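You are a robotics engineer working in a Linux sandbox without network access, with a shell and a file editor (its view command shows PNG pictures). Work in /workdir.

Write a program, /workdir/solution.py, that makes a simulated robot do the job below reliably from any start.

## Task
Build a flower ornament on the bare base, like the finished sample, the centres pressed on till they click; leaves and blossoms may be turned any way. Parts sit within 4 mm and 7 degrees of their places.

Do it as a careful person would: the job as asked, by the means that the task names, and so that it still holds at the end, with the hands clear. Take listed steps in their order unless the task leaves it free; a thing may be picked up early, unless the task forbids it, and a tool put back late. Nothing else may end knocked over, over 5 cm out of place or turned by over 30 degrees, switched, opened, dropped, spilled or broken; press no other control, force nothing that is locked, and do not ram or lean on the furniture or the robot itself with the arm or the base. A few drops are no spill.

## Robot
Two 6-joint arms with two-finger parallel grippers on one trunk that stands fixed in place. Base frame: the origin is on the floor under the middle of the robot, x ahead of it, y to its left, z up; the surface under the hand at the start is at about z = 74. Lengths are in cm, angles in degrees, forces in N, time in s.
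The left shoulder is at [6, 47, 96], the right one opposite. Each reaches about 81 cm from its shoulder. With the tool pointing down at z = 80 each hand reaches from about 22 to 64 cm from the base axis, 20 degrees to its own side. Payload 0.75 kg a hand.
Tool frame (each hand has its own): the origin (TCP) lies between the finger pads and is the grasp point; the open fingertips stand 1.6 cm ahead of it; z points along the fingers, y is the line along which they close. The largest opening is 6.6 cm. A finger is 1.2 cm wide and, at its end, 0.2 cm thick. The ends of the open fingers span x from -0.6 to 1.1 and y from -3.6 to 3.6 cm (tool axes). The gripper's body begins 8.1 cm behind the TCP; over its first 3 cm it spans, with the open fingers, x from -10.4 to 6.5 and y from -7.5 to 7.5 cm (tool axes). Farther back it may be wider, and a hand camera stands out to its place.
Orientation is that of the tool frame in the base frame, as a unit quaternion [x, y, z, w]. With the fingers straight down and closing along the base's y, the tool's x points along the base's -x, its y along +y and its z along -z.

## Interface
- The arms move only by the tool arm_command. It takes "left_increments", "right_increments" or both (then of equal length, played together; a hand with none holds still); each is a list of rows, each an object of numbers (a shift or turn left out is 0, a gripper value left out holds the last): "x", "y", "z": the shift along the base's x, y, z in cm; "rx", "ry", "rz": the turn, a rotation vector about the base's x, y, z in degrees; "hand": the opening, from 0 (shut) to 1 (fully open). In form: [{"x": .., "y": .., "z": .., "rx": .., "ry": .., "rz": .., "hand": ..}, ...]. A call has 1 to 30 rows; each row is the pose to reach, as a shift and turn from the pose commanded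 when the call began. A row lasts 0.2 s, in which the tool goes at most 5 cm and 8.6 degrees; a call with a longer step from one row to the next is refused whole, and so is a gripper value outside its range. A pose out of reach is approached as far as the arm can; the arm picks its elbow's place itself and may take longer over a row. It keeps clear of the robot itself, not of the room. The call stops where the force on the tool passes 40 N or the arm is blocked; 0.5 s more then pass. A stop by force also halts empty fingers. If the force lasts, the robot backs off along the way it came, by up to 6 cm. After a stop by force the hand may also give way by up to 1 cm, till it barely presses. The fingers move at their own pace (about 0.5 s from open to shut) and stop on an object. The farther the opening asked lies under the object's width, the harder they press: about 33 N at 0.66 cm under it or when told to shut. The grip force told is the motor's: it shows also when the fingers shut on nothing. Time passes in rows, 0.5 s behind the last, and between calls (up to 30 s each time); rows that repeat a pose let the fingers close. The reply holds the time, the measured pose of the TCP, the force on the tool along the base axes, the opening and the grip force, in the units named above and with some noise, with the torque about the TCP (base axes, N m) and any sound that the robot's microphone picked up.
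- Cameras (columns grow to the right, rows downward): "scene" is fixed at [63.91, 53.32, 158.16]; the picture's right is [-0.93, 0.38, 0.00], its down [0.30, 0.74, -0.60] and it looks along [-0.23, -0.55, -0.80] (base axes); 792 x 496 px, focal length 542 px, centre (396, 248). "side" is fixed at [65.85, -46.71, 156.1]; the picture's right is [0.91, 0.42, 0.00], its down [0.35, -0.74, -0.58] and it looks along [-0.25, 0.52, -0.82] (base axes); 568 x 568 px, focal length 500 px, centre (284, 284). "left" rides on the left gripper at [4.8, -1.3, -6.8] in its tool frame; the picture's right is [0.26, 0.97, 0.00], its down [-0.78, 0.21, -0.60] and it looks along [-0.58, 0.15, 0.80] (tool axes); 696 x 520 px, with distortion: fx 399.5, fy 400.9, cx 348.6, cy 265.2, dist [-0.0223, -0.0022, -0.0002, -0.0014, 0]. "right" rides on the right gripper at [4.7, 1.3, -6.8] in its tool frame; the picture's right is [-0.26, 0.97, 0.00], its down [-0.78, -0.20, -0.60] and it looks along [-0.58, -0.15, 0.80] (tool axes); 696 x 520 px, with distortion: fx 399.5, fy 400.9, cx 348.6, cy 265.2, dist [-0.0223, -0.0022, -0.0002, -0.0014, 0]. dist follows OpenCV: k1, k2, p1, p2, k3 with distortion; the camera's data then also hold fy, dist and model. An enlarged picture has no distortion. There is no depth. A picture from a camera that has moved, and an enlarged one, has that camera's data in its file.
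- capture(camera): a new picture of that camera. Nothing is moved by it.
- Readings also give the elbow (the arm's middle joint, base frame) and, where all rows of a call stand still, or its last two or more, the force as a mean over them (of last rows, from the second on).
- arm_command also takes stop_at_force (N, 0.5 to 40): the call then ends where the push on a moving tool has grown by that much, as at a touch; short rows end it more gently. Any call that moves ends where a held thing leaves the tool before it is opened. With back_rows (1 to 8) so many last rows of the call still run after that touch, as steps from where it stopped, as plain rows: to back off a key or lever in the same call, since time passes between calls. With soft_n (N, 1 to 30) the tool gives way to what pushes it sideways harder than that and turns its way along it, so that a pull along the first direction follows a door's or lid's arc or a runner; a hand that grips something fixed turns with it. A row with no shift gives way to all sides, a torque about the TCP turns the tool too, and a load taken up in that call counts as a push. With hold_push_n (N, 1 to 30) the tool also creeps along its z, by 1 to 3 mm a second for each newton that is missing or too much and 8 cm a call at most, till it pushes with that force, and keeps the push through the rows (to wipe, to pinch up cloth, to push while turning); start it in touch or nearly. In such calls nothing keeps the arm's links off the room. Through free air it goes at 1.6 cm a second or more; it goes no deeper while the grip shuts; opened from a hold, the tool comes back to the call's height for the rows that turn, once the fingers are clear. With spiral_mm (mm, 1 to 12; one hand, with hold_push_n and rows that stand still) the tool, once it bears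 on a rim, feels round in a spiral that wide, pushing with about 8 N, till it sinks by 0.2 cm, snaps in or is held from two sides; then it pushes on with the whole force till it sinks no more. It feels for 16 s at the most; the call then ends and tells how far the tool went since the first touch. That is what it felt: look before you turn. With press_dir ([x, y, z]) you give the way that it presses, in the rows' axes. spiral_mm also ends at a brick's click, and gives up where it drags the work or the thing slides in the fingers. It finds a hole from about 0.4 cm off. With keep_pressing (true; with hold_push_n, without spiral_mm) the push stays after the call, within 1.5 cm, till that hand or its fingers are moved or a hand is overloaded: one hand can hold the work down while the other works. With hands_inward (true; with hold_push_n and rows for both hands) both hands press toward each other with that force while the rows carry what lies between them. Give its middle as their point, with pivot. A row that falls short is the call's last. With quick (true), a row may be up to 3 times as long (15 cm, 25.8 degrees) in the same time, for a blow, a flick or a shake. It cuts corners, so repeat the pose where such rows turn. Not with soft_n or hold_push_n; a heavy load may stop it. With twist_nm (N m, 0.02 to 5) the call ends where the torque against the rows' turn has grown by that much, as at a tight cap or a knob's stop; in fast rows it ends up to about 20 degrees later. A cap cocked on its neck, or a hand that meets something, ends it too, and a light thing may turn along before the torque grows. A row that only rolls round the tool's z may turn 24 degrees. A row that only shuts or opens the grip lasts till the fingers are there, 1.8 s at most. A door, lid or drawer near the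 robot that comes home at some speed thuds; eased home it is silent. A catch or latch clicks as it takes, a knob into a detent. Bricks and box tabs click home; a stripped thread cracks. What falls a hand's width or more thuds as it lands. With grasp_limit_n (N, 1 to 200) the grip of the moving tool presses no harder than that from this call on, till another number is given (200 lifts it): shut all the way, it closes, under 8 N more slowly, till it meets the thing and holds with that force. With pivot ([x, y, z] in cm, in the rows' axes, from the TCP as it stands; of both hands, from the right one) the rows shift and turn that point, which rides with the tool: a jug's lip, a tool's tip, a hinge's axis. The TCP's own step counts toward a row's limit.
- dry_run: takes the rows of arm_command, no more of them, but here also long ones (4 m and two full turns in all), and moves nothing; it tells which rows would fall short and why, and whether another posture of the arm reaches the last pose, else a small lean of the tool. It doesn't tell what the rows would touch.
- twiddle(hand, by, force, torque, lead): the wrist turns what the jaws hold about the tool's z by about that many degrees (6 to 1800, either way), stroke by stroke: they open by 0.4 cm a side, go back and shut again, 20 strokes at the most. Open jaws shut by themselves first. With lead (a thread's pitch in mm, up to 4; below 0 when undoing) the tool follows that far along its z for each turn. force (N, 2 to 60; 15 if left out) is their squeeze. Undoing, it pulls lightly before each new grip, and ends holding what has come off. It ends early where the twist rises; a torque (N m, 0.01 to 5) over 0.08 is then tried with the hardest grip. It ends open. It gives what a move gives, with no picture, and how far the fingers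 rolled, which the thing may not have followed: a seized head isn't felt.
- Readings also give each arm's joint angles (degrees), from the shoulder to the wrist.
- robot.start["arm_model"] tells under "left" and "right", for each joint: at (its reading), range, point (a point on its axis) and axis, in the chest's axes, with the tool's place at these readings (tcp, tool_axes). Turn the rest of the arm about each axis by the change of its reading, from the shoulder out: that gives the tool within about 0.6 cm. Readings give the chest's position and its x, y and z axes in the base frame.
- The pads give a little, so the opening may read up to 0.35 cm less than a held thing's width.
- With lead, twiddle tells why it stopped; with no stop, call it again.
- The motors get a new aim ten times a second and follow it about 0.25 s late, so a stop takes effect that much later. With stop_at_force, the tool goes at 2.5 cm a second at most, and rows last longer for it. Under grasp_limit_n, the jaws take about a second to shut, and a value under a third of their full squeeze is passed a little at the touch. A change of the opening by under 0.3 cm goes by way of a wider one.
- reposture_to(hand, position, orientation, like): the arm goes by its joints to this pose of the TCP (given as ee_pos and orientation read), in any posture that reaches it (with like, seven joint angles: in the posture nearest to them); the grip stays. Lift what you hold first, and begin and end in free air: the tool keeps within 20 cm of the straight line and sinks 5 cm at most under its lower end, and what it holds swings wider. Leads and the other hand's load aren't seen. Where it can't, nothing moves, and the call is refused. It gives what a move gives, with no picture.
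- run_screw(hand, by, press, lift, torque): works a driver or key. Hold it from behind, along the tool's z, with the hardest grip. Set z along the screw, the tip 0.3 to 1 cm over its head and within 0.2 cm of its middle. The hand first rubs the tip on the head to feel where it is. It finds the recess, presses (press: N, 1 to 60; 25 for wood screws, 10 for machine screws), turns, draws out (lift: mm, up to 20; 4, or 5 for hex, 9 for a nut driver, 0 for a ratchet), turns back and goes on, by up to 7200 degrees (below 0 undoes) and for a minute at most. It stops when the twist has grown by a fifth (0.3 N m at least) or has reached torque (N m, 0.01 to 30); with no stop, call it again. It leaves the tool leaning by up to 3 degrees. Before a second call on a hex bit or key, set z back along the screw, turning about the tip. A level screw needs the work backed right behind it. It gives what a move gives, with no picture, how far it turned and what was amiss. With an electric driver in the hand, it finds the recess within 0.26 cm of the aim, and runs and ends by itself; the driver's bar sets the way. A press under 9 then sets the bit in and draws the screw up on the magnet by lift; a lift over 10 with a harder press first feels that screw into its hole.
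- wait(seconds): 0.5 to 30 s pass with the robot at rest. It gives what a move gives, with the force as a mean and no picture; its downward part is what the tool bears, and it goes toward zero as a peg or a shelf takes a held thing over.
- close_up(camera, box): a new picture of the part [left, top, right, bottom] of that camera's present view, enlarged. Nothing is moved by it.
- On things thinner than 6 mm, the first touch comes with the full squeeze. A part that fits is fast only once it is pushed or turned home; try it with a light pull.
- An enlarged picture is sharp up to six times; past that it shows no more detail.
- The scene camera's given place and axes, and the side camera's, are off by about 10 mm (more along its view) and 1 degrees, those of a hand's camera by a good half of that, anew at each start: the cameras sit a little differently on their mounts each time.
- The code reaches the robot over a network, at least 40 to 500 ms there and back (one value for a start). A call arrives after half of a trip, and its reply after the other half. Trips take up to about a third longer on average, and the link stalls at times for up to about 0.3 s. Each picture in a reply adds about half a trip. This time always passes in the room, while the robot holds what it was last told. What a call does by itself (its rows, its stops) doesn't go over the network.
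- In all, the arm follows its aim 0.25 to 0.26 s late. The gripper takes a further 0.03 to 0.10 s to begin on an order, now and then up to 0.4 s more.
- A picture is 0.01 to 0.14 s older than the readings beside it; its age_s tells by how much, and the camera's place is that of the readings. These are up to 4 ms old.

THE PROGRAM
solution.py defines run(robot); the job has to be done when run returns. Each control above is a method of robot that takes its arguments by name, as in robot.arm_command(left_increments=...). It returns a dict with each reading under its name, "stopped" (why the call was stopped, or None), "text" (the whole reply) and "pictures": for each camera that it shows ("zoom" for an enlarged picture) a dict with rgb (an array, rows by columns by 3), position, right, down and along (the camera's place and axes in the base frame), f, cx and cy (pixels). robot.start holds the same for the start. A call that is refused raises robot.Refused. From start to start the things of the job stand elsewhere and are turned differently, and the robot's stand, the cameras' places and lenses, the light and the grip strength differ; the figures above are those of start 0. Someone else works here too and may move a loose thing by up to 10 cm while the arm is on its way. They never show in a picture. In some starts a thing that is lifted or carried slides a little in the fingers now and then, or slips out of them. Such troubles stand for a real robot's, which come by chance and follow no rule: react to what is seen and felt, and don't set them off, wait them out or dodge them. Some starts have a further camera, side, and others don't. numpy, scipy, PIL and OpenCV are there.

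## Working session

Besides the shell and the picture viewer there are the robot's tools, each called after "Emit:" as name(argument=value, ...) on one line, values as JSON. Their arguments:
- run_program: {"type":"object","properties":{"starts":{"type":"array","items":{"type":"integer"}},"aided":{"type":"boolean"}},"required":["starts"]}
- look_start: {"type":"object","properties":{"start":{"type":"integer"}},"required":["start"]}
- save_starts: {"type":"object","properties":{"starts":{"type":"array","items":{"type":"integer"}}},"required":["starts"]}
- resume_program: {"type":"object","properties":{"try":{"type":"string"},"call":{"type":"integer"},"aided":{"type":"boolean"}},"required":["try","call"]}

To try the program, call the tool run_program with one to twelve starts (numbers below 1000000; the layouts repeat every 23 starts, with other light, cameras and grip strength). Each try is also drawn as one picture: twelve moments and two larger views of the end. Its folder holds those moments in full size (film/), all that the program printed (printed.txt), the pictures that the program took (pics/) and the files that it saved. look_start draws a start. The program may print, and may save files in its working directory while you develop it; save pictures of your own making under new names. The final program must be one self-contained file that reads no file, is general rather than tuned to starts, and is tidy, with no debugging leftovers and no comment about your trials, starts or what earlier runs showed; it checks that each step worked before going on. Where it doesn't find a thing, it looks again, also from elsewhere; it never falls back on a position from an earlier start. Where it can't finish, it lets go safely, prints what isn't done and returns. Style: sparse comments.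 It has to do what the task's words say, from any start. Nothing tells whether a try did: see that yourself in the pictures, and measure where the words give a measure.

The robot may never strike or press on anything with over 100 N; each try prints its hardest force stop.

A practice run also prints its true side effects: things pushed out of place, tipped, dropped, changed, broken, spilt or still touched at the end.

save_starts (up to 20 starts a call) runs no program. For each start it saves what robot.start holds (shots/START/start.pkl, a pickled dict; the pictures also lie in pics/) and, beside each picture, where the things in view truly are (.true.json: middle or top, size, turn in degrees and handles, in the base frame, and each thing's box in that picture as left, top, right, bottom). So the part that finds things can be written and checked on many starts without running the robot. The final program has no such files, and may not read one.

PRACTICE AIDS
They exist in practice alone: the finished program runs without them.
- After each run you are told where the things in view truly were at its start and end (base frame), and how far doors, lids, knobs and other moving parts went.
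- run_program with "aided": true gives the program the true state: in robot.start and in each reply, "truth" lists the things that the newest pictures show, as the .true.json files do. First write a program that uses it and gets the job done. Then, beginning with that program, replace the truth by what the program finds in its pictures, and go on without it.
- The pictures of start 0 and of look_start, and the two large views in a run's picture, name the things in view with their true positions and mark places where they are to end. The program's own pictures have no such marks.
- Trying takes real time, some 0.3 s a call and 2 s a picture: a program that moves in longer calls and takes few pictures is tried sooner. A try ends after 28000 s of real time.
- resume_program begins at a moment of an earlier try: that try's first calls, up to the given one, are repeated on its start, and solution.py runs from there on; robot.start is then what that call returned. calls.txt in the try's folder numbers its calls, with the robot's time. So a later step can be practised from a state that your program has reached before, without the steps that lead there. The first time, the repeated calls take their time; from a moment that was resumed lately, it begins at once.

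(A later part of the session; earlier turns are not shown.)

```bash
cd /workdir && cat src/45_space.py src/50_finding.py
```

```text
# ---------------------------------------------------------------- keeping clear

class Part(Body):
    """A piece of the kit. Its parent is nothing while it is loose, a hand while it is held, else what it sits on."""

    def __init__(self, kind, colour, length, T):
        super().__init__(T, None, None, SHAPES[length or kind], colour)
        self.kind, self.length, self.sort = kind, length, (kind, colour, length)
        self.score, self.seat, self.handy, self.fallen = 0.0, None, False, False
        self.unsure(0.6)

    def __str__(self):
        return f"the {self.length} cm stem" if self.length else f"the {self.colour} {self.kind}"

    @property
    def awry(self):
        return self.T[2, 2] < 0.99

    @property
    def middle(self):
        return apply(self.T, self.shape.middle)

    def unsure(self, shift):
        """Lets the next fit move the part along what it stands on, or freely if it has fallen."""
        turning = 10 if PERIOD[self.kind] else 0.1
        if self.awry or self.fallen:
            self.assume(self.local, doubt(shift, (10, 10, turning), self.shape.middle))
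        else:
            self.assume(self.local, doubt((shift, shift, 0.07), (0.5, 0.5, turning)))


def resting(shape, place, R):
    """The pose of a shape that lies at a place, turned so."""
    return pose(place - R @ shape.middle * [1, 1, 0] - (shape.cloud @ R[2]).min() * UP, R)


def covers(block, points, margin=0.0):
    """Which points lie over or under a block."""
    return np.all(np.abs(apply(inverse(block.T), points)[..., :2]) < np.array(block.shape.block[:2]) / 2 + margin, -1)


def balls_of(bodies):
    return np.vstack([[0, 0, 0, 0.0]] + [np.column_stack([apply(b.T, b.shape.balls[:, :3]), b.shape.balls[:, 3]]) for b in bodies])


def arm_balls(arm, joints, room):
    tool, points, _ = arm.kin.frames(joints)
    hand = ([(0, y, -9.2, 3.2) for y in (-5.5, -2, 2, 5.5)] + [(x, 0, -10.3, 3.0) for x in (-5, -8.5)] + [(4.7, 0, -7.3, 2.4)]
            + [(0, 0, z, 4.0) for z in (-13.5, -17, -20.5)]
            + [(0.3, s * (arm.opening / 2 + 0.55 * r), z, r) for s in (1, -1) for z, r in ((1, 0.7), (-0.4, 1.2), (-2.4, 1.9), (-5.2, 2.8))])
    hand = np.array(hand)
    links = np.vstack([np.linspace(points[1], points[2], 6), np.linspace(points[2], points[3], 7)])
    return np.vstack([np.column_stack([apply(tool, hand[:, :3]), hand[:, 3] + room]),
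                      np.column_stack([links, np.full(len(links), 4.5 + room)])])


def segment_distance(points, a, b):
    t = np.clip((points - a) @ (b - a) / ((b - a) @ (b - a)), 0, 1)
    return np.linalg.norm(points - a - t[:, None] * (b - a), axis=1)


class Room:
    """What one arm has to keep clear of, with its fingers so far open and this load (balls in the tool frame)."""

    def __init__(self, arm, bodies, more_balls, opening, load=None):
        self.arm, self.balls, self.load = arm, np.vstack([balls_of(bodies), more_balls]), load
        low, high, self.pad = hand_boxes(opening, arm.kin.side)
        self.middle, self.half = (low + high)[:, None] / 2, (high - low)[:, None] / 2
        self.corners = corners(low, high).reshape(-1, 3)
        blocks = [body for body in bodies if body.shape.block]
        self.sizes = np.array([body.shape.block for body in blocks])[:, None] / 2
        self.blocks = np.array([inverse(body.T @ pose(body.shape.block[2] / 2 * UP)) for body in blocks])

    def over(self, points):
        """How far each point is from the table and the blocks."""
        local = points @ self.blocks[:, :3, :3].transpose(0, 2, 1) + self.blocks[:, None, :3, 3]
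        return np.minimum((np.abs(local) - self.sizes).max(2).min(0), points[:, 2] - TABLE)

    def clearance(self, joints, working=False):
        """The least distance to anything; working fingers may come right down to the table and the blocks."""
        tool, points, _ = self.arm.kin.frames(joints)
        local = apply(inverse(tool), self.balls[:, :3])
        near = ((local - [0, 0, -8]) ** 2).sum(1) < 400
        local, radius = local[near], self.balls[near, 3]
        out = np.maximum(np.abs(local - self.middle) - self.half, 0)
        gaps = (np.sqrt((out * out).sum(2)) - radius).min(1, initial=9)
        floor = self.over(apply(tool, self.corners)).reshape(-1, 8).min(1)
        if working:
            floor[:8] = 4 * floor[:8] + 0.8
        least = [5.0, (np.minimum(gaps, floor) - self.pad).min(),
                 (segment_distance(self.balls[:, :3], points[2], points[3]) - self.balls[:, 3]).min() - 5]
        if self.load is not None:
            least.append((np.linalg.norm(local - self.load[:, None, :3], axis=2) - radius - self.load[:, 3:]).min(initial=9))
            least.append((self.over(apply(tool, self.load[:, :3])) - self.load[:, 3]).min())
        return float(min(least))

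    def free(self, a, b, start, goal):
        """Whether the way between two postures is clear; less room is asked near the ends of the whole route."""
        n = int(np.abs(b - a) @ [55, 50, 45, 15, 20, 10] / 1.8) + 2
        for i in sorted(range(1, n + 1), key=lambda i: -(i & -i)):
            joints = a + (b - a) * i / n
            place = self.arm.kin.forward(joints)[:3, 3]
            wanted = min([2.2] + [room - 0.3 + 0.12 * np.linalg.norm(place - end) for end, room in (start, goal)])
            if self.clearance(joints) < wanted:
                return False
        return True

    def route(self, a, b):
        """Postures to pass between a and b, or None."""
        kin = self.arm.kin
        ends = [(kin.forward(q)[:3, 3], self.clearance(q)) for q in (a, b)]

        def raised(q, up, back):
            T = kin.forward(q)
            wrist = T[:3, 3] - kin.hand * T[:3, 2] - kin.shoulder
            for more in (0, 3, 6, 10):
                higher = kin.solve(shifted(T, up * UP - (back + more) * toward(heading(wrist))), q)
                if higher is not None and ease(kin, higher, 0) > -3:
                    return higher if np.abs(higher - q)[3] < 0.6 else np.r_[higher[:3], q[3:]]

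        ways = [(0, 0), (4, 0), (8, 0), (13, 0), (6, 6), (19, 3), (13, 12), (25, 8), (3, 10)]
        first, last = ([q if way == (0, 0) else raised(q, *way) for way in ways] for q in (a, b))
        first = [q for q in first if q is a or (q is not None and self.free(a, q, *ends))]
        last = [q for q in last if q is b or (q is not None and self.free(q, b, *ends))]
        pairs = sorted(itertools.product(first, last), key=lambda p: np.abs(p[0] - a)[:3].sum() + np.abs(p[1] - b)[:3].sum())
        for p, q in pairs:
            if self.free(p, q, *ends):
                return [via for via in (p, q) if via is not a and via is not b]
        home = rest_posture(self.arm)
        p = next((q for q in first if self.free(q, home, *ends)), None)
        q = next((q for q in last if self.free(home, q, *ends)), None)
        return None if p is None or q is None else [via for via in (p, home, q) if via is not a and via is not b]


def ease(kin, joints, least_bend=11.0):
    """0 for a comfortable posture, less for one near the end of reach or with a stretched or twisted wrist."""
    if joints is None or np.any(joints < kin.limits[:, 0] + 0.06) or np.any(joints > kin.limits[:, 1] - [0.06, 0.005, 0.06, 0.06, 0.06, 0.06]):
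        return -99.0
    elbow, roll, bend = np.degrees([joints[2] - kin.kink, abs(joints[3]), abs(joints[4])])
    if elbow < 16 or bend < least_bend or roll > 115 or abs(joints[5]) > 2.9:
        return -99.0
    return -(2.5 * ramp(elbow, 50, 16) ** 2 + 0.6 * ramp(roll, 25, 100) + ramp(bend, 2 * least_bend + 1, least_bend)
             + 0.8 * ramp(elbow, 125, 160))


def radial(arm, point):
    return heading(np.asarray(point) - arm.kin.shoulder)


def rest_posture(arm):
    place = arm.kin.shoulder + [17, 9 * arm.kin.side, 11]
    return arm.kin.solve(pose(place, tool_axes(radial(arm, place), 5)))


# ---------------------------------------------------------------- finding things in a view

def table_grid(step, far=78.0):
    x, y = np.meshgrid(np.arange(15, far, step), np.arange(-45, 45, step), indexing="ij")
    return np.stack([x, y, np.full(x.shape, TABLE)], -1)


def laid_out(view, image, points):
    """What a picture shows at a grid of points, and which of them it has in view."""
    uv, depth = view.project(points)
    seen = view.inside(uv, 2) & (depth > 3)
    return pick_pixels(image, uv) * seen, seen


def peaks(score, least, apart, most):
    score, found = score.copy(), []
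    while len(found) < most and score.max() > least:
        i, j = np.unravel_index(np.argmax(score), score.shape)
        found.append((i, j))
        cv2.circle(score, (int(j), int(i)), int(apart), -1.0, -1)
    return found


def frame_mean(values, seen, inner, outer):
    """The mean of what is seen between two squares round each cell, with these half widths in cells."""
    def total(layer, half):
        return cv2.boxFilter(np.float32(layer), -1, (2 * half + 1,) * 2, normalize=False, borderType=cv2.BORDER_CONSTANT) if half else 0
    area = (2 * outer + 1) ** 2 - (inner > 0) * (2 * inner + 1) ** 2
    return (total(values * seen, outer) - total(values * seen, inner)) / np.maximum(total(seen, outer) - total(seen, inner), 0.5 * area)


def bar_guesses(view, colour, length, width, height):
    """Rough poses of the long things of this colour and size that lie in a view, clear of its blockers."""
    step = 0.5 if width > 4 else 0.25
    grid, n = table_grid(step, 98) + 0.65 * height * UP, int((length / 2 + 4) / step)
    like = laid_out(view, view.likeness(colour), grid)[0]
    like[like > 0.2] *= ~hidden(view, None, grid[like > 0.2])
    around, yaws, scores = np.moveaxis(np.mgrid[-n:n + 1, -n:n + 1], 0, -1) * step, np.arange(0, 180, 5), []
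    for yaw in yaws:
        out = (np.abs(around @ yawed(yaw)[:2, :2]) - [length / 2, width / 2]).max(-1)
        top, rim = out < 0, (out > 2 * step) & (out < 6 * step)
        scores.append(cv2.filter2D(like, -1, np.float32(top / top.sum() - 0.7 * rim / rim.sum()), borderType=cv2.BORDER_CONSTANT))
    best, score, found = np.argmax(scores, 0), np.max(scores, 0), []
    while score.max() > 0.25 and len(found) < 3:
        k = np.unravel_index(np.argmax(score), score.shape)
        found.append(pose([*grid[k][:2], TABLE], yawed(yaws[best[k]])))
        score[np.all(np.abs(apply(inverse(found[-1]), grid)[..., :2]) < [0.85 * length, max(width, 3)], -1)] = 0
    return found


def slab_guesses(view):
    view = copy.copy(view)
    view.blockers = []
    return bar_guesses(view, "clay", *BASE.block)


def on_table(T):
    return pose([*T[:2, 3], TABLE], yawed(heading(T[:3, 0])))


def colour_at(view, image, points):
    values, seen = laid_out(view, image, np.asarray(points)[None])
    return float(values.sum() / max(seen.sum(), 1))


def hole_darkness(view, T):
    spots = np.vstack([ring(0.25, BASE_TOP, *hole, n=6) for hole, _, _ in FLOWERS])
    return -colour_at(view, np.log(view.hsv[..., 2] + 0.02), apply(T, spots))


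def bloom(view, T):
    """How much of the finished flowers shows on a slab at this pose."""
    return np.mean([colour_at(view, view.likeness(colour), apply(T, ring(1.9, FOOT + length - 1, *hole)))
                    for hole, length, colour in FLOWERS if colour != "white"])


def spots_of(view, kind, colour, length):
    """Poses on the table where the colour stands out in a patch of the part's size."""
    if length:
        return bar_guesses(view, colour, length, 1.2, 1.1)
    inner, outer = {"blossom": (7, 13), "leaf": (4, 11), "heart": (5, 11), "centre": (2, 7)}[kind]
    grid = table_grid(0.25) + 0.7 * UP
    like, seen = laid_out(view, view.likeness(colour), grid)
    rays = grid - view.camera.T[:3, 3]
    far = np.linalg.norm(rays, axis=2)
    seen &= (rays[..., 2] < -0.3 * far) & (view.f > 4 * far)

    def contrast(layer):
        return frame_mean(layer, seen, 0, inner) - frame_mean(layer, seen, outer, outer + 3)

    if colour == "white":
        light = np.log(laid_out(view, view.rgb.min(2), grid)[0] + 0.02) + 0.7
        lit_around = np.max([np.roll(frame_mean(light, seen, 0, 3), np.int32(17 * toward(a)[:2]), (0, 1)) for a in range(0, 360, 45)], 0)
        score = (frame_mean(like, seen, 0, inner) > 0.4) * (1.5 * contrast(light) + frame_mean(light, seen, 0, inner) - lit_around)
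    else:
        score = contrast(like)
    return [pose(grid[k] - 0.7 * UP) for k in peaks(score * seen, 0.33, outer, 3 if kind == "blossom" else 8)]


def stem_spots(views):
    """Places where most views show something green and upright."""
    grid, votes, count = table_grid(0.25), 0, 0.4
    for view in views:
        levels = [laid_out(view, view.likeness("green"), grid + z * UP) for z in np.linspace(BASE_TOP + 0.5, 8.3, 5)]
        seen = np.all([s for _, s in levels], 0)
        votes, count = votes + seen * np.mean([like for like, _ in levels], 0) ** 2, count + seen
        view.cache.clear()
    return [grid[k] for k in peaks(cv2.GaussianBlur(np.float32(votes / count), (0, 0), 1.5), 0.3, 13, 12)]


def all_turns(part, step=12):
    return np.arange(-PERIOD[part.kind] / 2, PERIOD[part.kind] / 2, step) if PERIOD[part.kind] else (0,)


def mean_agreement(views, body):
    """The agreement over several views, and the longest stretch of outline that one of them shows."""
    shares, lengths = np.transpose([agreement(view, body) for view in views])
    return float(shares @ lengths / (lengths.sum() + 1e-6)), float(lengths.max())


def likelihood(view, part):
    """How sure it is that a view shows this part just here, from 0 to 1."""
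    share, length = agreement(view, part)
    if part.kind == "centre":
        top = apply(part.T, np.vstack([ring(0.2, 1.3, n=4), ring(0.7, 1.1, n=8)]))
        share *= ramp(colour_at(view, np.maximum(view.likeness("yellow"), view.likeness("glare")), top), 0.5, 0.9)
    return share * min(1, length / (4 * part.shape.radius))


def attitudes(kind):
    """How a part may lie after a fall."""
    if kind == "stem":
        return [yawed(end) @ turn([0, np.radians(lean), 0]) for end in (0, 180) for lean in (88, 73, 103)]
    leans, step = ((90,), 15) if kind == "centre" else ((25, 50, 75), 45)
    return [np.eye(3)] + [turn(np.radians(lean) * toward(a)) for lean in leans for a in range(0, 360, step)]


def recognise(view, sort, poses):
    """The part that fits best near one of these poses, with its score; lying flat is taken to be likelier."""
    parts = [Part(*sort, T) for T in poses]
    values = {part: scan(view, part, 1.3, all_turns(part)) - 0.1 * part.awry for part in parts}
    for part in sorted(parts, key=values.get)[-4:]:
        if values[part] > 0.3:
            fit([(view, part)], (0.5, 0.4)[:2 * part.awry] + (0.3, 0.2, 0.12, 0.08))
            px = view.f / view.project(part.middle)[1]
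            part.score = likelihood(view, part) * min(1, 0.5 + px / 22) * (1 - 0.07 * part.awry)
    part = max(parts, key=lambda part: part.score)  #D
    log("  spot", part, part.middle, heading(part.T[:3, 0]), angle_between(part.T[:3, 2], UP), view.f / view.project(part.middle)[1], part.score)  #D
    return max(parts, key=lambda part: part.score)
```

```bash
cd /workdir && cat src/55_bench.py
```

```text
# ---------------------------------------------------------------- what is on the table

SURE = 0.8
KIT = {**{("blossom", colour, None): 1 for _, _, colour in FLOWERS}, **{("heart", colour, None): 1 for _, colour in HEARTS},
       ("leaf", "green", None): len(FLOWERS), ("centre", "yellow", None): len(FLOWERS), **{("stem", "green", n): 1 for n in LENGTHS}}


class Bench:
    """The cameras, the arms, and all that is known of the things on the table."""

    def __init__(self, robot):
        self.robot, self.lenses = robot, robot.start["pictures"]
        self.arms = [Arm(robot, hand) for hand in HANDS]
        self.gain = {name: white_balance(picture) for name, picture in self.lenses.items()}
        self.fixed = {name: Body(camera_pose(p), doubt(1.2, 1.2)) for name, p in self.lenses.items() if name not in HANDS}
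        self.lookouts = {arm: lookouts(arm) for arm in self.arms}
        self.base, self.rack, self.stand = None, None, Body(pose([0, 0, 77.3]), shape=STAND)
        self.pegs, self.sample, self.parts, self.slots = [], [], [], {}
        # spots examined in this search; places where a close look found nothing; where parts fell; where one was missed last
        self.tried, self.misses, self.falls, self.last_seen = [], [], [], None
        self.failed_holds = collections.Counter()

    def other(self, arm):
        return self.arms[arm is self.arms[0]]

    def loose(self):
        return [part for part in self.parts if part.parent is None]

    def things(self):
        return [body for body in (self.stand, self.base, self.rack) if body] + self.pegs + self.sample + self.parts

    def look(self, eye, points=None):
        """A view from an arm or from a fixed camera, enlarged on these points."""
        riding = isinstance(eye, Arm)
        name = eye.hand if riding else eye
        lens = self.lenses[name]
        size = np.array(lens["rgb"].shape[1::-1])
        low, width = np.zeros(2), size
        if points is not None:
            local = apply(inverse(eye.T @ eye.mount if riding else self.fixed[eye].T), points)
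            uv = [lens["cx"], lens["cy"]] + lens["f"] * local[:, :2] / np.maximum(local[:, 2:], 1)
            uv = np.clip(uv, 0, size)
            width = np.clip((np.ptp(uv, axis=0) / size).max(), 1 / 6, 1) * size
            low = np.clip((uv.min(0) + uv.max(0) - width) / 2, 0, size - width)
        picture = self.robot.close_up(camera=name, box=[int(v) for v in (*low, *(low + width))])["pictures"]["zoom"]
        if riding:
            eye.read = camera_pose(picture) @ inverse(eye.nominal_mount)
        blockers = self.blockers()
        return View(picture, Body(eye.mount, None, eye.frame) if riding else self.fixed[eye], self.gain[name], blockers)

    def blockers(self):
        arms = [body for arm in self.arms for body in arm.bodies()]
        return arms + [Twin(body) if any(body is arm.held for arm in self.arms) else body for body in self.things()]

    # moving

    def room(self, arm, opening=None, without=(), alone=False, other_also_at=(), finished=False):
        other, bodies = self.other(arm), self.things() + (ornament(self.base.T)[1:] if finished else [])
        bodies = [body for body in bodies if body is not arm.held and body not in without]
        balls = np.zeros((0, 4)) if alone else np.vstack([arm_balls(other, q, 1.0) for q in (other.joints, *other_also_at)])
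        load = None if arm.held is None or arm.held in without else arm.held.shape.balls.copy()
        if load is not None:
            load[:, :3] = apply(arm.held.local, load[:, :3])
        return Room(arm, bodies, balls, arm.opening if opening is None else opening, load)

    def travel(self, arm, joints, opening=None, rest=2):
        """Takes an arm to a posture, clear of all things; the other arm makes way if it has to."""
        self.make_way(arm, [joints])
        for attempt in range(2):
            way = self.room(arm, max(arm.opening, opening or 0)).route(arm.joints, joints)
            if way is not None:
                return arm.follow([q for via in way for q in (via, via)] + [joints], opening, rest)
            if attempt == 0:
                self.park(self.other(arm))
        raise Failed("no free way")

    def make_way(self, arm, postures):
        """Parks the other arm if it stands near one of these postures."""
        other = self.other(arm)
        mine, others = np.vstack([arm_balls(arm, q, 0) for q in postures]), arm_balls(other, other.joints, 0)
        if (np.linalg.norm(mine[:, None, :3] - others[:, :3], axis=2) - mine[:, 3:] - others[:, 3]).min() < 2.5:
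            self.park(other)

    def park(self, arm):
        home = rest_posture(arm)
        if np.abs(arm.joints - home).max() > 0.15:
            way = self.room(arm).route(arm.joints, home)
            if way is None:
                raise Failed("no free way")
            arm.follow([q for via in way for q in (via, via)] + [home])

    # finding the base, and learning the arms' errors from it

    def fit_slab(self, eye, guess):
        """A slab of the base's size, fitted to an enlarged view."""
        view = self.look(eye, apply(guess, BASE.cloud * [1.3, 1.8, 1]))
        view.camera, view.blockers = Body(view.camera.T), []
        slab = Body(guess, doubt((2, 2, 0.05 if self.base else 1), (0.2, 0.2, 6) if self.base else (1.2, 1.2, 6)), None, BASE, "clay")
        scan(view, slab, 3, range(-9, 10, 3))
        fit([(view, slab)], (1, 0.6, 0.4, 0.25, 0.15))
        return view, slab

    def find_base(self, views):
        """Tells the bare base from the sample by its flowers, and its front from its back by its holes."""
        about, slabs = pose(R=yawed(180)), []
        for eye, wide in views:
            for guess in slab_guesses(wide):
                view, slab = self.fit_slab(eye, guess)
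                flowers, T = max(((bloom(wide, T), T) for T in (slab.T, slab.T @ about)), key=lambda pair: pair[0])
                if flowers < 0.3:
                    slab.local = slab.prior = max(slab.T, slab.T @ about, key=lambda T: hole_darkness(view, T))
                    fit([(view, slab)], (0.25, 0.15, 0.1))
                    T = slab.T
                share, length = agreement(view, slab)
                slabs.append((share * min(length, 80), flowers, on_table(T)))
                log("slab", eye if isinstance(eye, str) else eye.hand, T[:3, 3], heading(T[:3, 0]), share, length, flowers)  #D
        slabs.sort(key=lambda slab: -slab[0])
        sample = next((T for score, flowers, T in slabs if flowers >= 0.3 and score > 12), None)
        if sample is not None:
            self.sample = ornament(sample)
        bare = [T for score, flowers, T in slabs if flowers < 0.3 and score > 32
                and (sample is None or flat(T[:3, 3] - sample[:3, 3]) > 9)]
        return bare[0] if bare else None

    def check_base(self):
        """Finds the base again if it no longer is where it was."""
        found = []
        for name in self.fixed:
            near = [T for T in slab_guesses(self.look(name)) if flat(T[:3, 3] - self.base.T[:3, 3]) < 13]
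            for T in near:
                view, slab = self.fit_slab(name, T if T[:3, 0] @ self.base.T[:3, 0] > 0 else T @ pose(R=yawed(180)))
                found.append((np.prod(agreement(view, slab)) - np.prod(agreement(view, self.base)), on_table(slab.T)))
        log("check base", [(gain, difference(self.base.T, T)) for gain, T in found])  #D
        for gain, T in sorted(found, key=lambda pair: -pair[0])[:1]:
            if gain > 20 and np.abs(apply(T, BASE.cloud) - apply(self.base.T, BASE.cloud)).max() > 0.6:
                self.set_base(T)

    def set_base(self, T):
        if self.base is None:
            self.base = Body(T, None, None, BASE, "clay")
            self.pegs = [Body(pose([*peg, BASE_TOP]), None, self.base, PEG, "wood") for peg, _ in HEARTS]
        self.base.local, self.base.prior = T.copy(), T.copy()

    def register(self, view, covariance, radius):
        """Fits the view's camera to the base; tells whether the base was well seen."""
        camera, view.camera = view.camera, Body(view.camera.T, covariance)
        base = Body(self.base.T, None, None, BASE, "clay")
        blockers, view.blockers = view.blockers, [b for b in view.blockers if b is not self.base]
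        if camera.parent:
            view.blockers = [Body(inverse(camera.local), None, view.camera, b.shape) for b in blockers if b.parent is camera.parent]
        scan(view, base, radius)
        fit([(view, base)], (1.2, 0.8, 0.5, 0.3, 0.15, 0.08, 0.05))
        share, length = agreement(view, base)
        log("  register", share, length)  #D
        view.blockers = blockers
        if share < 0.6 or length < 25:
            view.camera = camera
        return view.camera is not camera

    def calibrate(self):
        """Shows the base to each hand camera from many postures; gives those views."""
        calibration, views = Calibration(self.arms, self.base.T), []
        for arm in self.arms:
            pictures, good = [], 0
            for joints in base_lookouts(self.lookouts[arm], self.base.T, arm.joints):
                self.travel(arm, joints)
                view = self.look(arm)
                pictures.append(view.picture)
                views.append((view, arm, arm.read, arm.q))
                if self.register(view, doubt(2, 4), 6 if good < 3 else 2.5):
                    calibration.add_view(arm, view.picture, view.camera)
                    good += 1
                view.cache.clear()
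                if len(pictures) % 4 == 0:
                    share, camera = fit_fingers(arm, pictures, arm.opening)
                    log("  fingers", share)  #D
                    if share > 0.5:
                        calibration.add_fingers(arm, camera)
                if good:
                    left = calibration.solve()
                    log("  left", left)  #D
                    self.set_base(calibration.base)
                if good >= 7 and len(pictures) % 4 == 0 and arm in calibration.fingers:
                    break
            log("fix", np.degrees(arm.fix[:10]), arm.fix[10:13], np.degrees(arm.fix[13:]))  #D
            self.park(arm)
            if good < 4:
                raise Failed(f"the {arm.hand} camera did not make out the base")
        for view, arm, read, q in views:
            frame = Body(arm.true(read, q))
            view.camera, view.blockers = Body(arm.mount, None, frame), [Body(np.eye(4), None, frame, gripper(arm.opening))]
        return [view for view, *_ in views]

    # finding the loose parts

    def floor(self, place):
        """The height of what a part would lie on at a place; None on the sample."""
        if self.sample and covers(self.sample[0], place, 0.5):
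            return None
        return TABLE + BASE_TOP * any(covers(block, place) for block in (self.base, self.rack) if block)

    def has_fallen(self, sort, place):
        return any(what == sort and flat(where - place) < 30 for what, where in self.falls)

    def rivals(self, sort, place):
        """The known parts that a find at a place would have to be instead of."""
        return [p for p in self.loose() if flat(p.middle - place) < 1.6 + 0.5 * p.shape.radius
                and (p.sort == sort or not (p.length or self.has_fallen(sort, place)))]

    def lacking(self, least=SURE):
        """The sorts of the kit that are not all known as surely as this."""
        return [sort for sort, count in KIT.items() if count > sum(p.sort == sort and (p.score > least or bool(p.parent)) for p in self.parts)]

    def plain(self, view):
        """The view with its camera held fast, and only the arms and the tall things in its way."""
        view = copy.copy(view)
        view.camera = Body(view.camera.T)
        low = [p for p in self.loose() if not p.length or p.fallen]
        view.blockers = [b for b in view.blockers if b.shape.balls.size == 0] + [b for b in self.things() if b not in low]
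        return view

    def poses_at(self, view, sort, spot):
        """How a part that shows at a spot may lie: flat on the table or, after a fall, anyhow and on the base or the rack too."""
        kind, _, length = sort
        shape, fallen, uv = SHAPES[length or kind], self.has_fallen(sort, spot[:3, 3]), view.project(spot[:3, 3] + 0.7 * UP)[0]
        poses = []
        for R, level in itertools.product(attitudes(kind), (TABLE, TABLE + BASE_TOP)) if fallen else [(np.eye(3), TABLE)]:
            R = spot[:3, :3] @ R
            middle = view.on_plane(uv, apply(resting(shape, level * UP, R), shape.middle)[2])
            if self.floor(middle) == level and not hidden(view, None, middle[None])[0]:
                poses.append(resting(shape, np.r_[middle[:2], level], R))
        return poses

    def examine(self, view, sort, poses):
        part = recognise(view, sort, poses)
        part.score *= 0.75 ** sum(what == sort and flat(where - part.middle) < 1 for what, where in self.misses)
        part.fallen = self.has_fallen(sort, part.middle)
        return part

    def detect(self, view):
        """Adds the lacking parts that a view shows lying."""
        view = self.plain(view)
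        for sort in self.lacking():
            for spot in spots_of(view, *sort) if sort[0] != "stem" or sort in dict(self.falls) else ():
                place = spot[:3, 3]
                px = view.f / view.project(place)[1]
                tried = sum(what == sort and flat(where - place) < 1.5 and px < 1.4 * then for what, where, then in self.tried)
                poses = self.poses_at(view, sort, spot) if tried < 3 and all(p.score <= SURE for p in self.rivals(sort, place)) else []
                if poses:
                    self.tried.append((sort, place, px))
                    part = self.examine(view, sort, poses)
                    near = self.rivals(sort, part.middle)
                    if part.score > max([0.5] + [p.score for p in near]):
                        self.parts = [p for p in self.parts if p not in near] + [part]
        view.cache.clear()

    def confirm(self):
        """Takes a closer look at the doubtful parts, and drops those that are more than the kit has."""
        for part in [p for p in self.loose() if not p.length and p.score <= SURE and p.sort in self.lacking()]:
            place, scores = part.middle, []
            for eye in self.fixed:
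                if part.score <= SURE and not hidden(View(self.lenses[eye], self.fixed[eye], 1, self.blockers()), part, place[None])[0]:
                    view = self.plain(self.look(eye, place + corners(-4 * np.ones(3), 4 * np.ones(3))))
                    closer = self.examine(view, part.sort, [part.T])
                    show("confirm", view, [closer])  #D
                    scores.append(closer.score)
                    part.score = max(scores)
        for sort, count in KIT.items():
            ranked = sorted((p for p in self.parts if p.sort == sort), key=lambda p: -p.score - bool(p.parent))
            self.parts = [p for p in self.parts if p not in ranked[count:] and (p.score > 0.4 or p.parent)]

    def detect_stems(self, views):
        """Adds the stems that the views show standing, in the rack or in the base."""
        lengths = [n for n in LENGTHS if not any(p.length == n and p.parent for p in self.parts)]
        found = []
        for spot in stem_spots(views):
            if self.floor(spot) is None or any(p.length and p.parent and flat(p.T[:3, 3] - spot) < 2.5 for p in self.parts):
                continue
            ends = spot + np.outer([BASE_TOP, 16], UP)
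            best = sorted((v for v in views if v.inside(v.project(ends)[0], 5).all() and v.project(ends)[1].min() > 5),
                          key=lambda v: -np.linalg.norm(np.subtract(*v.project(ends)[0])))[:4]
            best = [copy.copy(view) for view in best]
            for view in best:
                view.camera = Body(view.camera.T, doubt(0.1, 0.1))
                view.blockers = [Body(pose(spot), shape=SOCKET), self.base] + [b for b in view.blockers if b.shape.balls.size == 0]
            for length in lengths if best else ():
                stem = Part("stem", "green", length, pose(spot + FOOT * UP))
                fit([(view, stem) for view in best], (0.5, 0.3, 0.2, 0.1))
                stem.score = mean_agreement(best, stem)[0]
                log("  stem", spot, length, stem.T[:2, 3], stem.score, len(best))  #D
                found += [stem] * (stem.score > 0.45)
            for view in best:
                view.cache.clear()
        stems, known = [], [p for p in self.loose() if p.length]
        for stem in sorted(found, key=lambda s: -s.score) + known:
            if not any(p.length == stem.length or flat(p.middle - stem.middle) < 2.5 for p in stems):
                stems.append(stem)
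        self.parts = [p for p in self.parts if p not in known] + stems
        self.place_rack([p for p in stems if p in found and not covers(self.base, p.middle)])

    def place_rack(self, stems):
        """The rack is known by the stems that stand in it."""
        places = np.reshape([p.T[:3, 3] for p in stems], (-1, 3))
        shifts = [apply(inverse(self.rack.T), p.T[:3, 3]) - self.slots[p.length] for p in stems if p.length in self.slots]
        if len(stems) > max(1, len(self.slots)) or len(stems) == len(LENGTHS):
            along = heading(places[0] - max(places, key=lambda p: flat(p - places[0])))
            self.rack = Body(on_table(pose(places.mean(0), yawed(along))), shape=RACK)
            self.slots = {p.length: apply(inverse(self.rack.T), p.T[:3, 3]) for p in stems}
        elif len(shifts) > 1 and np.ptp(shifts, axis=0).max() < 2:
            self.rack.local = on_table(self.rack.T @ pose(np.mean(shifts, 0)))

    def tiles(self, near):
        """Enlarged views that together cover the table, as far as the fixed cameras see it."""
        for x, y in sorted(itertools.product((32, 61), (-28, 0, 28)), key=lambda tile: flat(tile - near[:2])):
            for name in self.fixed:
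                yield self.look(name, np.array([(x + i * 18, y + j * 17.5, TABLE) for i in (-1, 1) for j in (-1, 1)]))

    def sweep(self, near):
        """Views of the hand cameras that cover the table twice over, beginning around a place."""
        spots = table_grid(2.5, 72).reshape(-1, 3) + UP
        spots = spots[np.abs(spots[:, 1]) < 44]
        worth = 0.15 + np.exp(-(np.linalg.norm(spots - near, axis=1) / 14) ** 2)
        options = [(arm, joints, *in_sight(camera, spots)) for arm in self.arms for joints, camera in self.lookouts[arm]]
        for _ in range(16):
            gains = [worth @ (seen * ramp(far, 55, 32)) for _, _, seen, far in options]
            arm, joints, seen, far = options.pop(int(np.argmax(gains)))
            if self.room(arm, alone=True).clearance(joints) > 3:
                self.travel(arm, joints)
                view = self.look(arm)
                worth[seen & (far < 45) & ~hidden(view, None, spots)] *= 0.2
                yield view

    def search(self, near, found):
        """Looks over the table, with the fixed cameras and then from the hands, till what is wanted is found."""
        self.tried = []
        for arm in self.arms:
            self.park(arm)
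        if any(kind == "stem" for kind, _, _ in self.lacking(0)):
            views = [self.look(name) for name in self.fixed] + list(itertools.islice(self.sweep(near), 6))
            self.detect_stems(views)
            for view in views:
                self.detect(view)
        for view in () if found() else itertools.chain(self.tiles(near), self.sweep(near)):
            self.detect(view)
            if found():
                break
        for arm in self.arms:
            self.park(arm)
        self.confirm()

    def complete(self):
        return not self.lacking(0) and all(kind == "stem" for kind, _, _ in self.lacking(0.7))

    def survey(self):
        for arm in self.arms:
            self.park(arm)
        wide = [(name, self.look(name)) for name in self.fixed]
        T = self.find_base(wide)
        for arm in self.arms * 2:
            if T is None:
                self.travel(arm, base_lookouts(self.lookouts[arm], pose([50, 0, TABLE]), arm.joints)[1 + len(wide)])
                wide.append((arm, self.look(arm)))
                T = self.find_base(wide[-1:])
                self.park(arm)
        if T is None:
            raise Failed("the bare base was not found")
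        self.set_base(T)
        views = self.calibrate()
        for name in self.fixed:
            view = self.look(name, apply(self.base.T, BASE.cloud * [1.4, 2, 1]))
            if self.register(view, doubt(1.2, 1.2), 5):
                self.fixed[name].local = view.camera.T
        self.detect_stems(views + [view for eye, view in wide if eye in self.fixed])
        for view in views:
            self.detect(view)
        self.confirm()
        if not self.complete():
            self.search(self.base.T[:3, 3], self.complete)


def ornament(T):
    """The bodies of a finished ornament at this pose."""
    bodies = [Body(T, shape=BASE)] + [Body(T @ pose([*peg, BASE_TOP]), shape=SHAPES["heart"]) for peg, _ in HEARTS]
    for hole, length, _ in FLOWERS:
        bodies.append(Body(T @ pose([*hole, FOOT]), shape=SHAPES[length]))
        bodies += [Body(T @ pose([*hole, FOOT + length - down]), shape=SHAPES[kind])
                   for kind, down in (("blossom", COLLAR), ("blossom", SHOULDER), ("centre", SHOULDER - BLOSSOM_HEIGHT))]
    return bodies


def lookouts(arm):
    """Postures high over the table, each with its camera's pose."""
    found = []
    for far, side, height, tilt, turned in itertools.product(range(26, 70, 8), range(-10, 101, 12), (97, 104), (-20, 0, 20, 40), (-35, 0, 35)):
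        azimuth = arm.kin.side * side
        place = arm.kin.shoulder * [1, 1, 0] + far * toward(azimuth) + height * UP
        if place[0] < 18 or place[0] > 60 or abs(place[1]) > 45:
            continue
        T = pose(place, tool_axes(azimuth + turned, tilt))
        joints = arm.kin.solve(T)
        if ease(arm.kin, joints) > -1.2:
            found.append((joints, T @ arm.mount))
    return found


def in_sight(camera, points):
    """Which points a hand camera shows, clear of its own hand, and how far off they are."""
    local = apply(inverse(camera), points)
    x, y = (local[..., k] / np.maximum(local[..., 2], 0.1) for k in (0, 1))
    return (np.abs(x) < 0.82) & (y > -0.6) & (y < 0.1), np.linalg.norm(local, axis=-1)


def base_lookouts(postures, base, now):
    """Postures that show the base and differ as much as they can, in batches of four that are quick to visit."""
    points, pool = apply(base, BASE.cloud), []
    for joints, camera in postures:
        seen, far = in_sight(camera, points)
        if seen.mean() > 0.7 and far.mean() < 46:
            pool.append(joints)
    chosen = [min(pool, key=lambda q: np.abs(q - np.mean(pool, 0)).sum())]
    while len(chosen) < 12:
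        chosen.append(max(pool, key=lambda q: min(np.linalg.norm((q - c) * [2, 2, 2, 1, 1, 0.5]) for c in chosen)))
    tour = chosen[:1]
    for batch in (chosen[1:8], chosen[8:]):
        while batch:
            tour.append(batch.pop(int(np.argmin([np.abs(q - tour[-1]).max() for q in batch]))))
    return tour
```

```bash
cd /workdir && cat src/60_planning.py src/80_job.py
```

```text
# ---------------------------------------------------------------- choosing how to hold and to place

PAD = np.array([0.55, 0, 1.35])
FINGER_ENDS = np.array([(0.92, 0, 1.66), (-0.08, 0, 1.66)])
NEVER = -50.0
Way = collections.namedtuple("Way", "merit arm hold tilt to")


def ranked(ways):
    return sorted((way for way in ways if way.merit > NEVER), key=lambda way: -way.merit)


class Seat:
    """A place for a part: its pose on the base, on a stem's seat or on the table, how far it slides on, and how far in a close fit."""

    def __init__(self, kind, colour, on, local, travel, length=None):
        self.kind, self.colour, self.on, self.local, self.travel, self.length = kind, colour, on, local, travel, length
        self.part, self.after, self.firm, self.turns = None, None, False, kind != "heart" and on is not None
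        self.rim = travel - SHOULDER * (kind == "leaf" and on is not None)

    @property
    def host(self):
        return self.on.part if isinstance(self.on, Seat) else self.on

    @property
    def T(self):
        return self.local if self.on is None else (self.host or self.on).T @ self.local

    def takes(self, part):
        return part.seat is None and part.sort == (self.kind, self.colour, self.length)

    def __str__(self):
        if isinstance(self.on, Seat):
            return f"the {self.kind} on {self.on}"
        return f"the {self.length} cm stem" if self.length else f"the {self.colour} {self.kind}"


def seats_on(base):
    seats = [Seat("heart", colour, base, pose([*peg, BASE_TOP]), PEG_TOP - BASE_TOP) for peg, colour in HEARTS]
    for hole, length, colour in FLOWERS:
        stem = Seat("stem", "green", base, pose([*hole, FOOT]), BASE_TOP - FOOT, length)
        seats += [stem, Seat("leaf", "green", stem, pose([0, 0, length - COLLAR]), COLLAR),
                  Seat("blossom", colour, stem, pose([0, 0, length - SHOULDER]), SHOULDER),
                  Seat("centre", "yellow", stem, pose([0, 0, length - SHOULDER + BLOSSOM_HEIGHT]), SHOULDER - BLOSSOM_HEIGHT)]
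        for before, seat in zip(seats[-4:], seats[-3:]):
            seat.after = before
    return seats


def holds(part):
    """Ways to take hold: the direction of approach in the part's frame, where along it the pads touch, and a merit."""
    if part.kind == "blossom":
        return [(36 * k, 0.57 * (-1) ** k, 0.0) for k in range(10)]
    if part.kind == "leaf":
        askew = {0: 0.0, 14: -0.15, 27: -0.7, 40: -1.3, 55: -2.2, 70: -2.2, 90: -1.5}
        return sorted({((end + side * off) % 360, 0.0, askew[off]) for end in (0, 180) for side in (1, -1) for off in askew})
    if part.kind == "heart":
        lobes = [(end + 11 * k, 0.64 * np.sign(end), -0.6 * abs(k)) for end in (90, -90) for k in range(-2, 3)]
        flanks = [(along + 14 * k, -0.39 * np.sign(along), -0.8 * abs(k)) for along in (42, 138, -42, -138) for k in (0, 1, -1)]
        return lobes + flanks + [(along, -0.7 * np.sign(along), -2.0) for along in (16, 164, -16, -164)]
    return [(along, 0.0, 0.0) for along in range(0, 360, 12)]


def tilts(part, finely=False):
    """How the fingers may lean against the part's axis, each with its merit."""
    best, span, usual = (40, 45, (15, 27, 38, 47, 55, 63, 72, 82)) if part.length else (24, 24, (0, 10, 19, 26, 32, 37, 42, 48))
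    return [(tilt, -min(2.0, ((tilt - best) / span) ** 2)) for tilt in (range(-8, 86, 4 if part.awry else 1) if finely else usual)]


def grasp(part, hold, tilt):
    """The tool's pose in the part's frame, and the width between the fingers."""
    along, at, _ = hold
    R = tool_axes(along, tilt)
    if part.length:
        return pose((part.length - 3.7) * UP - R @ PAD, R), 1.17
    across = np.vstack(part.shape.pieces) @ R[:, 1]
    at += 0.01 * np.clip(tilt - 5, 0, 30) * (part.kind == "leaf")
    place = at * toward(along) + (across.max() + across.min()) / 2 * R[:, 1] - R @ PAD
    low, high = {"centre": (0.45, 0.5), "heart": (0.35, 0.58), "blossom": (0.25, 0.45), "leaf": (0.16, 0.26)}[part.kind]
    place[2] = np.interp(tilt, (33, 41), (low, high)) - (FINGER_ENDS @ R[2]).min()
    return pose(place, R), float(np.ptp(across))


def opening_for(width):
    return min(6.6, width + 1.4)


def merit(room, T, near=None):
    """How good a pose is to work in: 0 at best, under NEVER where it will not do."""
    joints = room.arm.kin.solve(T, near)
    comfort = ease(room.arm.kin, joints)
    if comfort < NEVER:
        return comfort
    gap = room.clearance(joints, working=True)
    return -99.0 if gap < 0.1 else comfort - 2.5 * ramp(gap, 1.3, 0.1) ** 2


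def lookout_over(room, T):
    """A posture back from a grasp, from which the hand camera shows the part."""
    along = toward(heading(T[:3, 1]) - 90)
    slope = np.degrees(np.arctan2(-T[2, 2], T[:3, 2] @ along)) - 36
    for more, far in ((22, 7.5), (36, 7.5), (10, 7.5), (48, 7.5), (30, 5.0), (55, 5.0)):
        rise = np.radians(slope + more)
        joints = room.arm.kin.solve(shifted(T, far * (np.sin(rise) * UP - np.cos(rise) * along)), room.arm.kin.solve(T))
        if ease(room.arm.kin, joints, 0) > NEVER and room.clearance(joints) > 0.8:
            return joints


class Planner:
    """Weighs the ways in which one part can be taken to its seat."""

    def __init__(self, bench, part, seat):
        self.bench, self.part, self.seat = bench, part, seat
        self.rooms, self.grasps = {}, {}

    def grasp(self, hold, tilt):
        if (hold, tilt) not in self.grasps:
            self.grasps[hold, tilt] = grasp(self.part, hold, tilt)
        return self.grasps[hold, tilt]

    def room(self, arm, width, seat=None, finished=False):
        key = (arm, round(width, 1), seat if seat and seat.on else None, finished)
        if key not in self.rooms:
            without = [self.part] + own_bodies(self.bench, seat)
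            self.rooms[key] = self.bench.room(arm, opening_for(width), without, alone=True, finished=finished)
        return self.rooms[key]

    def taking(self, arm, hold, tilt, T, finished):
        """The merit of a hold on the part at a pose, as things stand or with the ornament finished."""
        inside, width = self.grasp(hold, tilt)
        room = self.room(arm, width, None, finished)
        value = merit(room, T @ inside)
        if value > NEVER:
            value = min(value, merit(room, shifted(T @ inside, 3 * UP)))
        if value < NEVER or lookout_over(room, T @ inside) is None:
            return -99.0
        return value - 1.2 * self.bench.failed_holds[self.part.sort, arm, hold] - 4 * abs((T @ inside)[2, 1])

    def putting(self, arm, hold, tilt, seat):
        inside, width = self.grasp(hold, tilt)
        return placement(self.room(arm, width, seat), inside, seat)[0]

    def takings(self, finished=False, finely=False):
        """For each arm and tilt, the best few holds on the part where it is; the best of all first."""
        ways = []
        for arm, (tilt, liking) in itertools.product(self.bench.arms, tilts(self.part, finely or self.part.awry)):
            found = [(self.taking(arm, hold, tilt, self.part.T, finished) + hold[2] + liking, hold) for hold in holds(self.part)]
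            ways += [Way(value, arm, hold, tilt, None) for value, hold in sorted(found, reverse=True)[:6 if self.part.kind == "heart" else 1]]
        return ranked(ways) or ([] if finely or finished or self.part.awry else self.takings(finely=True))

    def direct(self, takings):
        return ranked(Way(way.merit + self.putting(way.arm, way.hold, way.tilt, self.seat), *way[1:4], self.seat) for way in takings)

    def ways(self):
        """Ways to the seat, or to a stop on the way there; the best first."""
        takings = self.takings()
        ways = self.direct(takings)
        return ways if ways and ways[0].merit > -3.2 else ranked(ways + self.relays(takings))

    def relays(self, takings):
        last = ranked(Way(self.putting(arm, hold, tilt, self.seat) + hold[2] + liking, arm, hold, tilt, self.seat) for arm in self.bench.arms
                      for tilt, liking in tilts(self.part) for hold in holds(self.part)[:1 if self.seat.turns else None])[:4]
        ways = []
        for stop in self.stops() if last and takings else ():
            there = ranked(Way(way.merit + self.putting(way.arm, way.hold, way.tilt, stop), *way[1:4], stop) for way in takings[:10])
            if there:
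                on = max(way.merit + self.taking(way.arm, hold, way.tilt, stop.T, stop.on is None) + hold[2] * self.seat.turns
                         for way in last for hold in (holds(self.part) if self.seat.turns else [way.hold]))
                ways.append(there[0]._replace(merit=0.6 * (there[0].merit + on) - 2.2 if on > NEVER else on))
        return ranked(ways)

    def stops(self):
        """Places to put the part down on the way: empty holes for a stem, free spots on the table for the others."""
        bench, part = self.bench, self.part
        if part.length:
            stems = [p.T[:3, 3] for p in bench.parts if p.length]
            stops = [Seat("stem", "green", bench.base, pose([*hole, FOOT]), BASE_TOP - FOOT, part.length) for hole, n, _ in FLOWERS if n != part.length]
            return [stop for stop in stops if min(flat(stop.T[:3, 3] - at) for at in stems) > 2]
        turns = {"heart": range(0, 360, 20), "leaf": range(0, 180, 15), "blossom": (0, 12, 24), "centre": (0,)}[part.kind]
        stops = [Seat(part.kind, part.colour, None, pose(spot, yawed(yaw)), 0.0) for spot in free_spots(bench, part) for yaw in turns]
        for stop in stops:
            stop.turns = part.kind == "centre"
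        return stops


def free_spots(bench, part):
    """The roomiest places on the table for a part, handy to both arms."""
    balls = balls_of([body for body in bench.things() if body is not part])
    grid = table_grid(1.0).reshape(-1, 3)
    grid = np.array([p for p in grid if 22 < p[0] < 58 and abs(p[1]) < 25 and bench.floor(p) == TABLE])
    gap = np.array([(np.linalg.norm(balls[:, :2] - spot[:2], axis=1) - balls[:, 3]).min() for spot in grid]) - part.shape.radius
    worth = np.where(gap > min(1, gap.max() - 1), np.minimum(gap, 3.5) - 0.1 * np.linalg.norm((grid[:, :2] - [30, 0]) * [0.7, 1], axis=1), -99)
    spots = []
    while len(spots) < 6 and worth.max() > NEVER:
        spots.append(grid[np.argmax(worth)])
        worth[np.linalg.norm(grid - spots[-1], axis=1) < 7] = -99
    return spots


def own_bodies(bench, seat):
    """What the fingers straddle or just clear, by design, when they work at a seat."""
    if seat is None or seat.on is None:
        return []
    if seat.kind == "heart":
        return [min(bench.pegs, key=lambda peg: flat(peg.T[:3, 3] - seat.T[:3, 3]))]
    return [p for p in bench.parts if p is seat.host or (p.parent is seat.host and seat.host is not bench.base and seat.host)]


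def placement(room, inside, seat):
    """The merit of the best turn for a part on its seat, and that turn; inside is the tool's pose in the part's frame."""
    T, best = seat.T, (-99.0, 0.0)
    natural = radial(room.arm, T[:3, 3]) + 90 - heading((T @ inside)[:3, 1])
    for yaw in natural + np.arange(-72, 73, 9) if seat.turns else (0.0,):
        tool = T @ pose(R=yawed(yaw)) @ inside
        value = merit(room, tool)
        if value > best[0]:
            near = room.arm.kin.solve(tool)
            value = min([value] + [merit(room, shifted(tool, up * UP), near) for up in (seat.travel / 2 + 0.5, seat.travel + 2)])
            best = max(best, (value, yaw))
    return best


# ---------------------------------------------------------------- the job

class Job:
    def __init__(self, bench):
        self.bench, self.seats = bench, seats_on(bench.base)
        self.troubles = (Failed, ValueError, bench.robot.Refused)

    def move(self, part, way):
        log("MOVE", part, part.T[:3, 3], way.merit, way.arm.hand, way.hold, way.tilt, "to", way.to if way.to in self.seats else way.to.T[:3, 3])  #D
        take(self.bench, way.arm, part, way.hold, way.tilt)
        way.to.firm = put(self.bench, way.arm, way.to)
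        part.handy = True
        if way.to in self.seats:
            part.seat, way.to.part = way.to, part

    def clear_the_way(self):
        """Brings nearer the parts that the flowers would shut off."""
        for part in self.bench.loose():
            seat = next((seat for seat in self.seats if seat.part is None and seat.takes(part)), None)
            if seat and not part.length and not part.handy:
                planner = Planner(self.bench, part, seat)
                part.handy = not part.awry and any(way.merit > -2.5 for way in planner.takings(finished=True))
                for way in [] if part.handy else planner.relays(planner.takings())[:1]:
                    self.move(part, way)

    def candidates(self, seat):
        """The parts that could go on a seat; the table is searched if none is known, or if a part has just gone missing."""
        bench = self.bench
        if bench.last_seen is not None or not any(seat.takes(part) for part in bench.parts):
            near, bench.last_seen = bench.last_seen, None
            bench.search(bench.base.T[:3, 3] if near is None else near, bench.complete)
        return [part for part in bench.parts if seat.takes(part)]

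    def fill(self, seat):
        """One go toward filling a seat; tells whether there was anything to try."""
        parts = self.candidates(seat)
        if seat.length:
            self.clear_the_way()
        options = [(way, part) for part in parts for way in Planner(self.bench, part, seat).ways()[:1]]
        if options:
            way, part = max(options, key=lambda option: option[0].merit + 3 * option[1].fallen)
            self.move(part, way)
        else: log("NO WAY", seat, [p.T[:3, 3] for p in parts])  #D
        return bool(options)

    def order(self):
        """Hearts first, then any stem that needs an empty hole to change hands in, then the flowers from short to tall."""
        def rank(seat):
            planners = [Planner(self.bench, part, seat) for part in self.bench.parts if seat.length and seat.takes(part)]
            return 0 if seat.kind == "heart" else 1 if any(not planner.direct(planner.takings()) for planner in planners) else 2

        return sorted(self.seats, key=rank)

    def recover(self):
        """After a failure: frees the hands, and makes sure of the base if a part could not be put on."""
        bench = self.bench
        for arm in [arm for arm in bench.arms if arm.held]:
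            arm.rest()
            arm.bodies()
            if arm.holding:
                put_down(bench, arm)
                bench.park(arm)
                bench.check_base()
            else:
                forget(bench, arm.held, "has slipped out")

    def build(self):
        for seat in self.order() * 3:
            for _ in range(6):
                if seat.part or (seat.after and not seat.after.part):
                    break
                try:
                    self.recover()
                    if not self.fill(seat):
                        break
                except self.troubles as error:
                    log("FAILED", error if isinstance(error, Failed) else traceback.format_exc())  #D
                    print(f"Trying again: {error}.")
        self.recover()


def run(robot):
    bench, job = Bench(robot), None
    try:
        bench.survey()
        for p in bench.parts: log("part", p, p.T[:2, 3], heading(p.T[:3, 0]), p.score)  #D
        job = Job(bench)
        job.build()
    except (Failed, robot.Refused) as error:
        print(f"Gave up: {error}.")
    for arm in bench.arms:
        try:
            bench.park(arm)
        except (Failed, robot.Refused) as error:
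            print(f"The {arm.hand} arm stays where it is: {error}.")
    left = [str(seat) for seat in job.seats if not seat.firm] if job else ["the whole ornament"]
    print("Not done: " + ", ".join(left) + "." if left else "The ornament is finished.")
```

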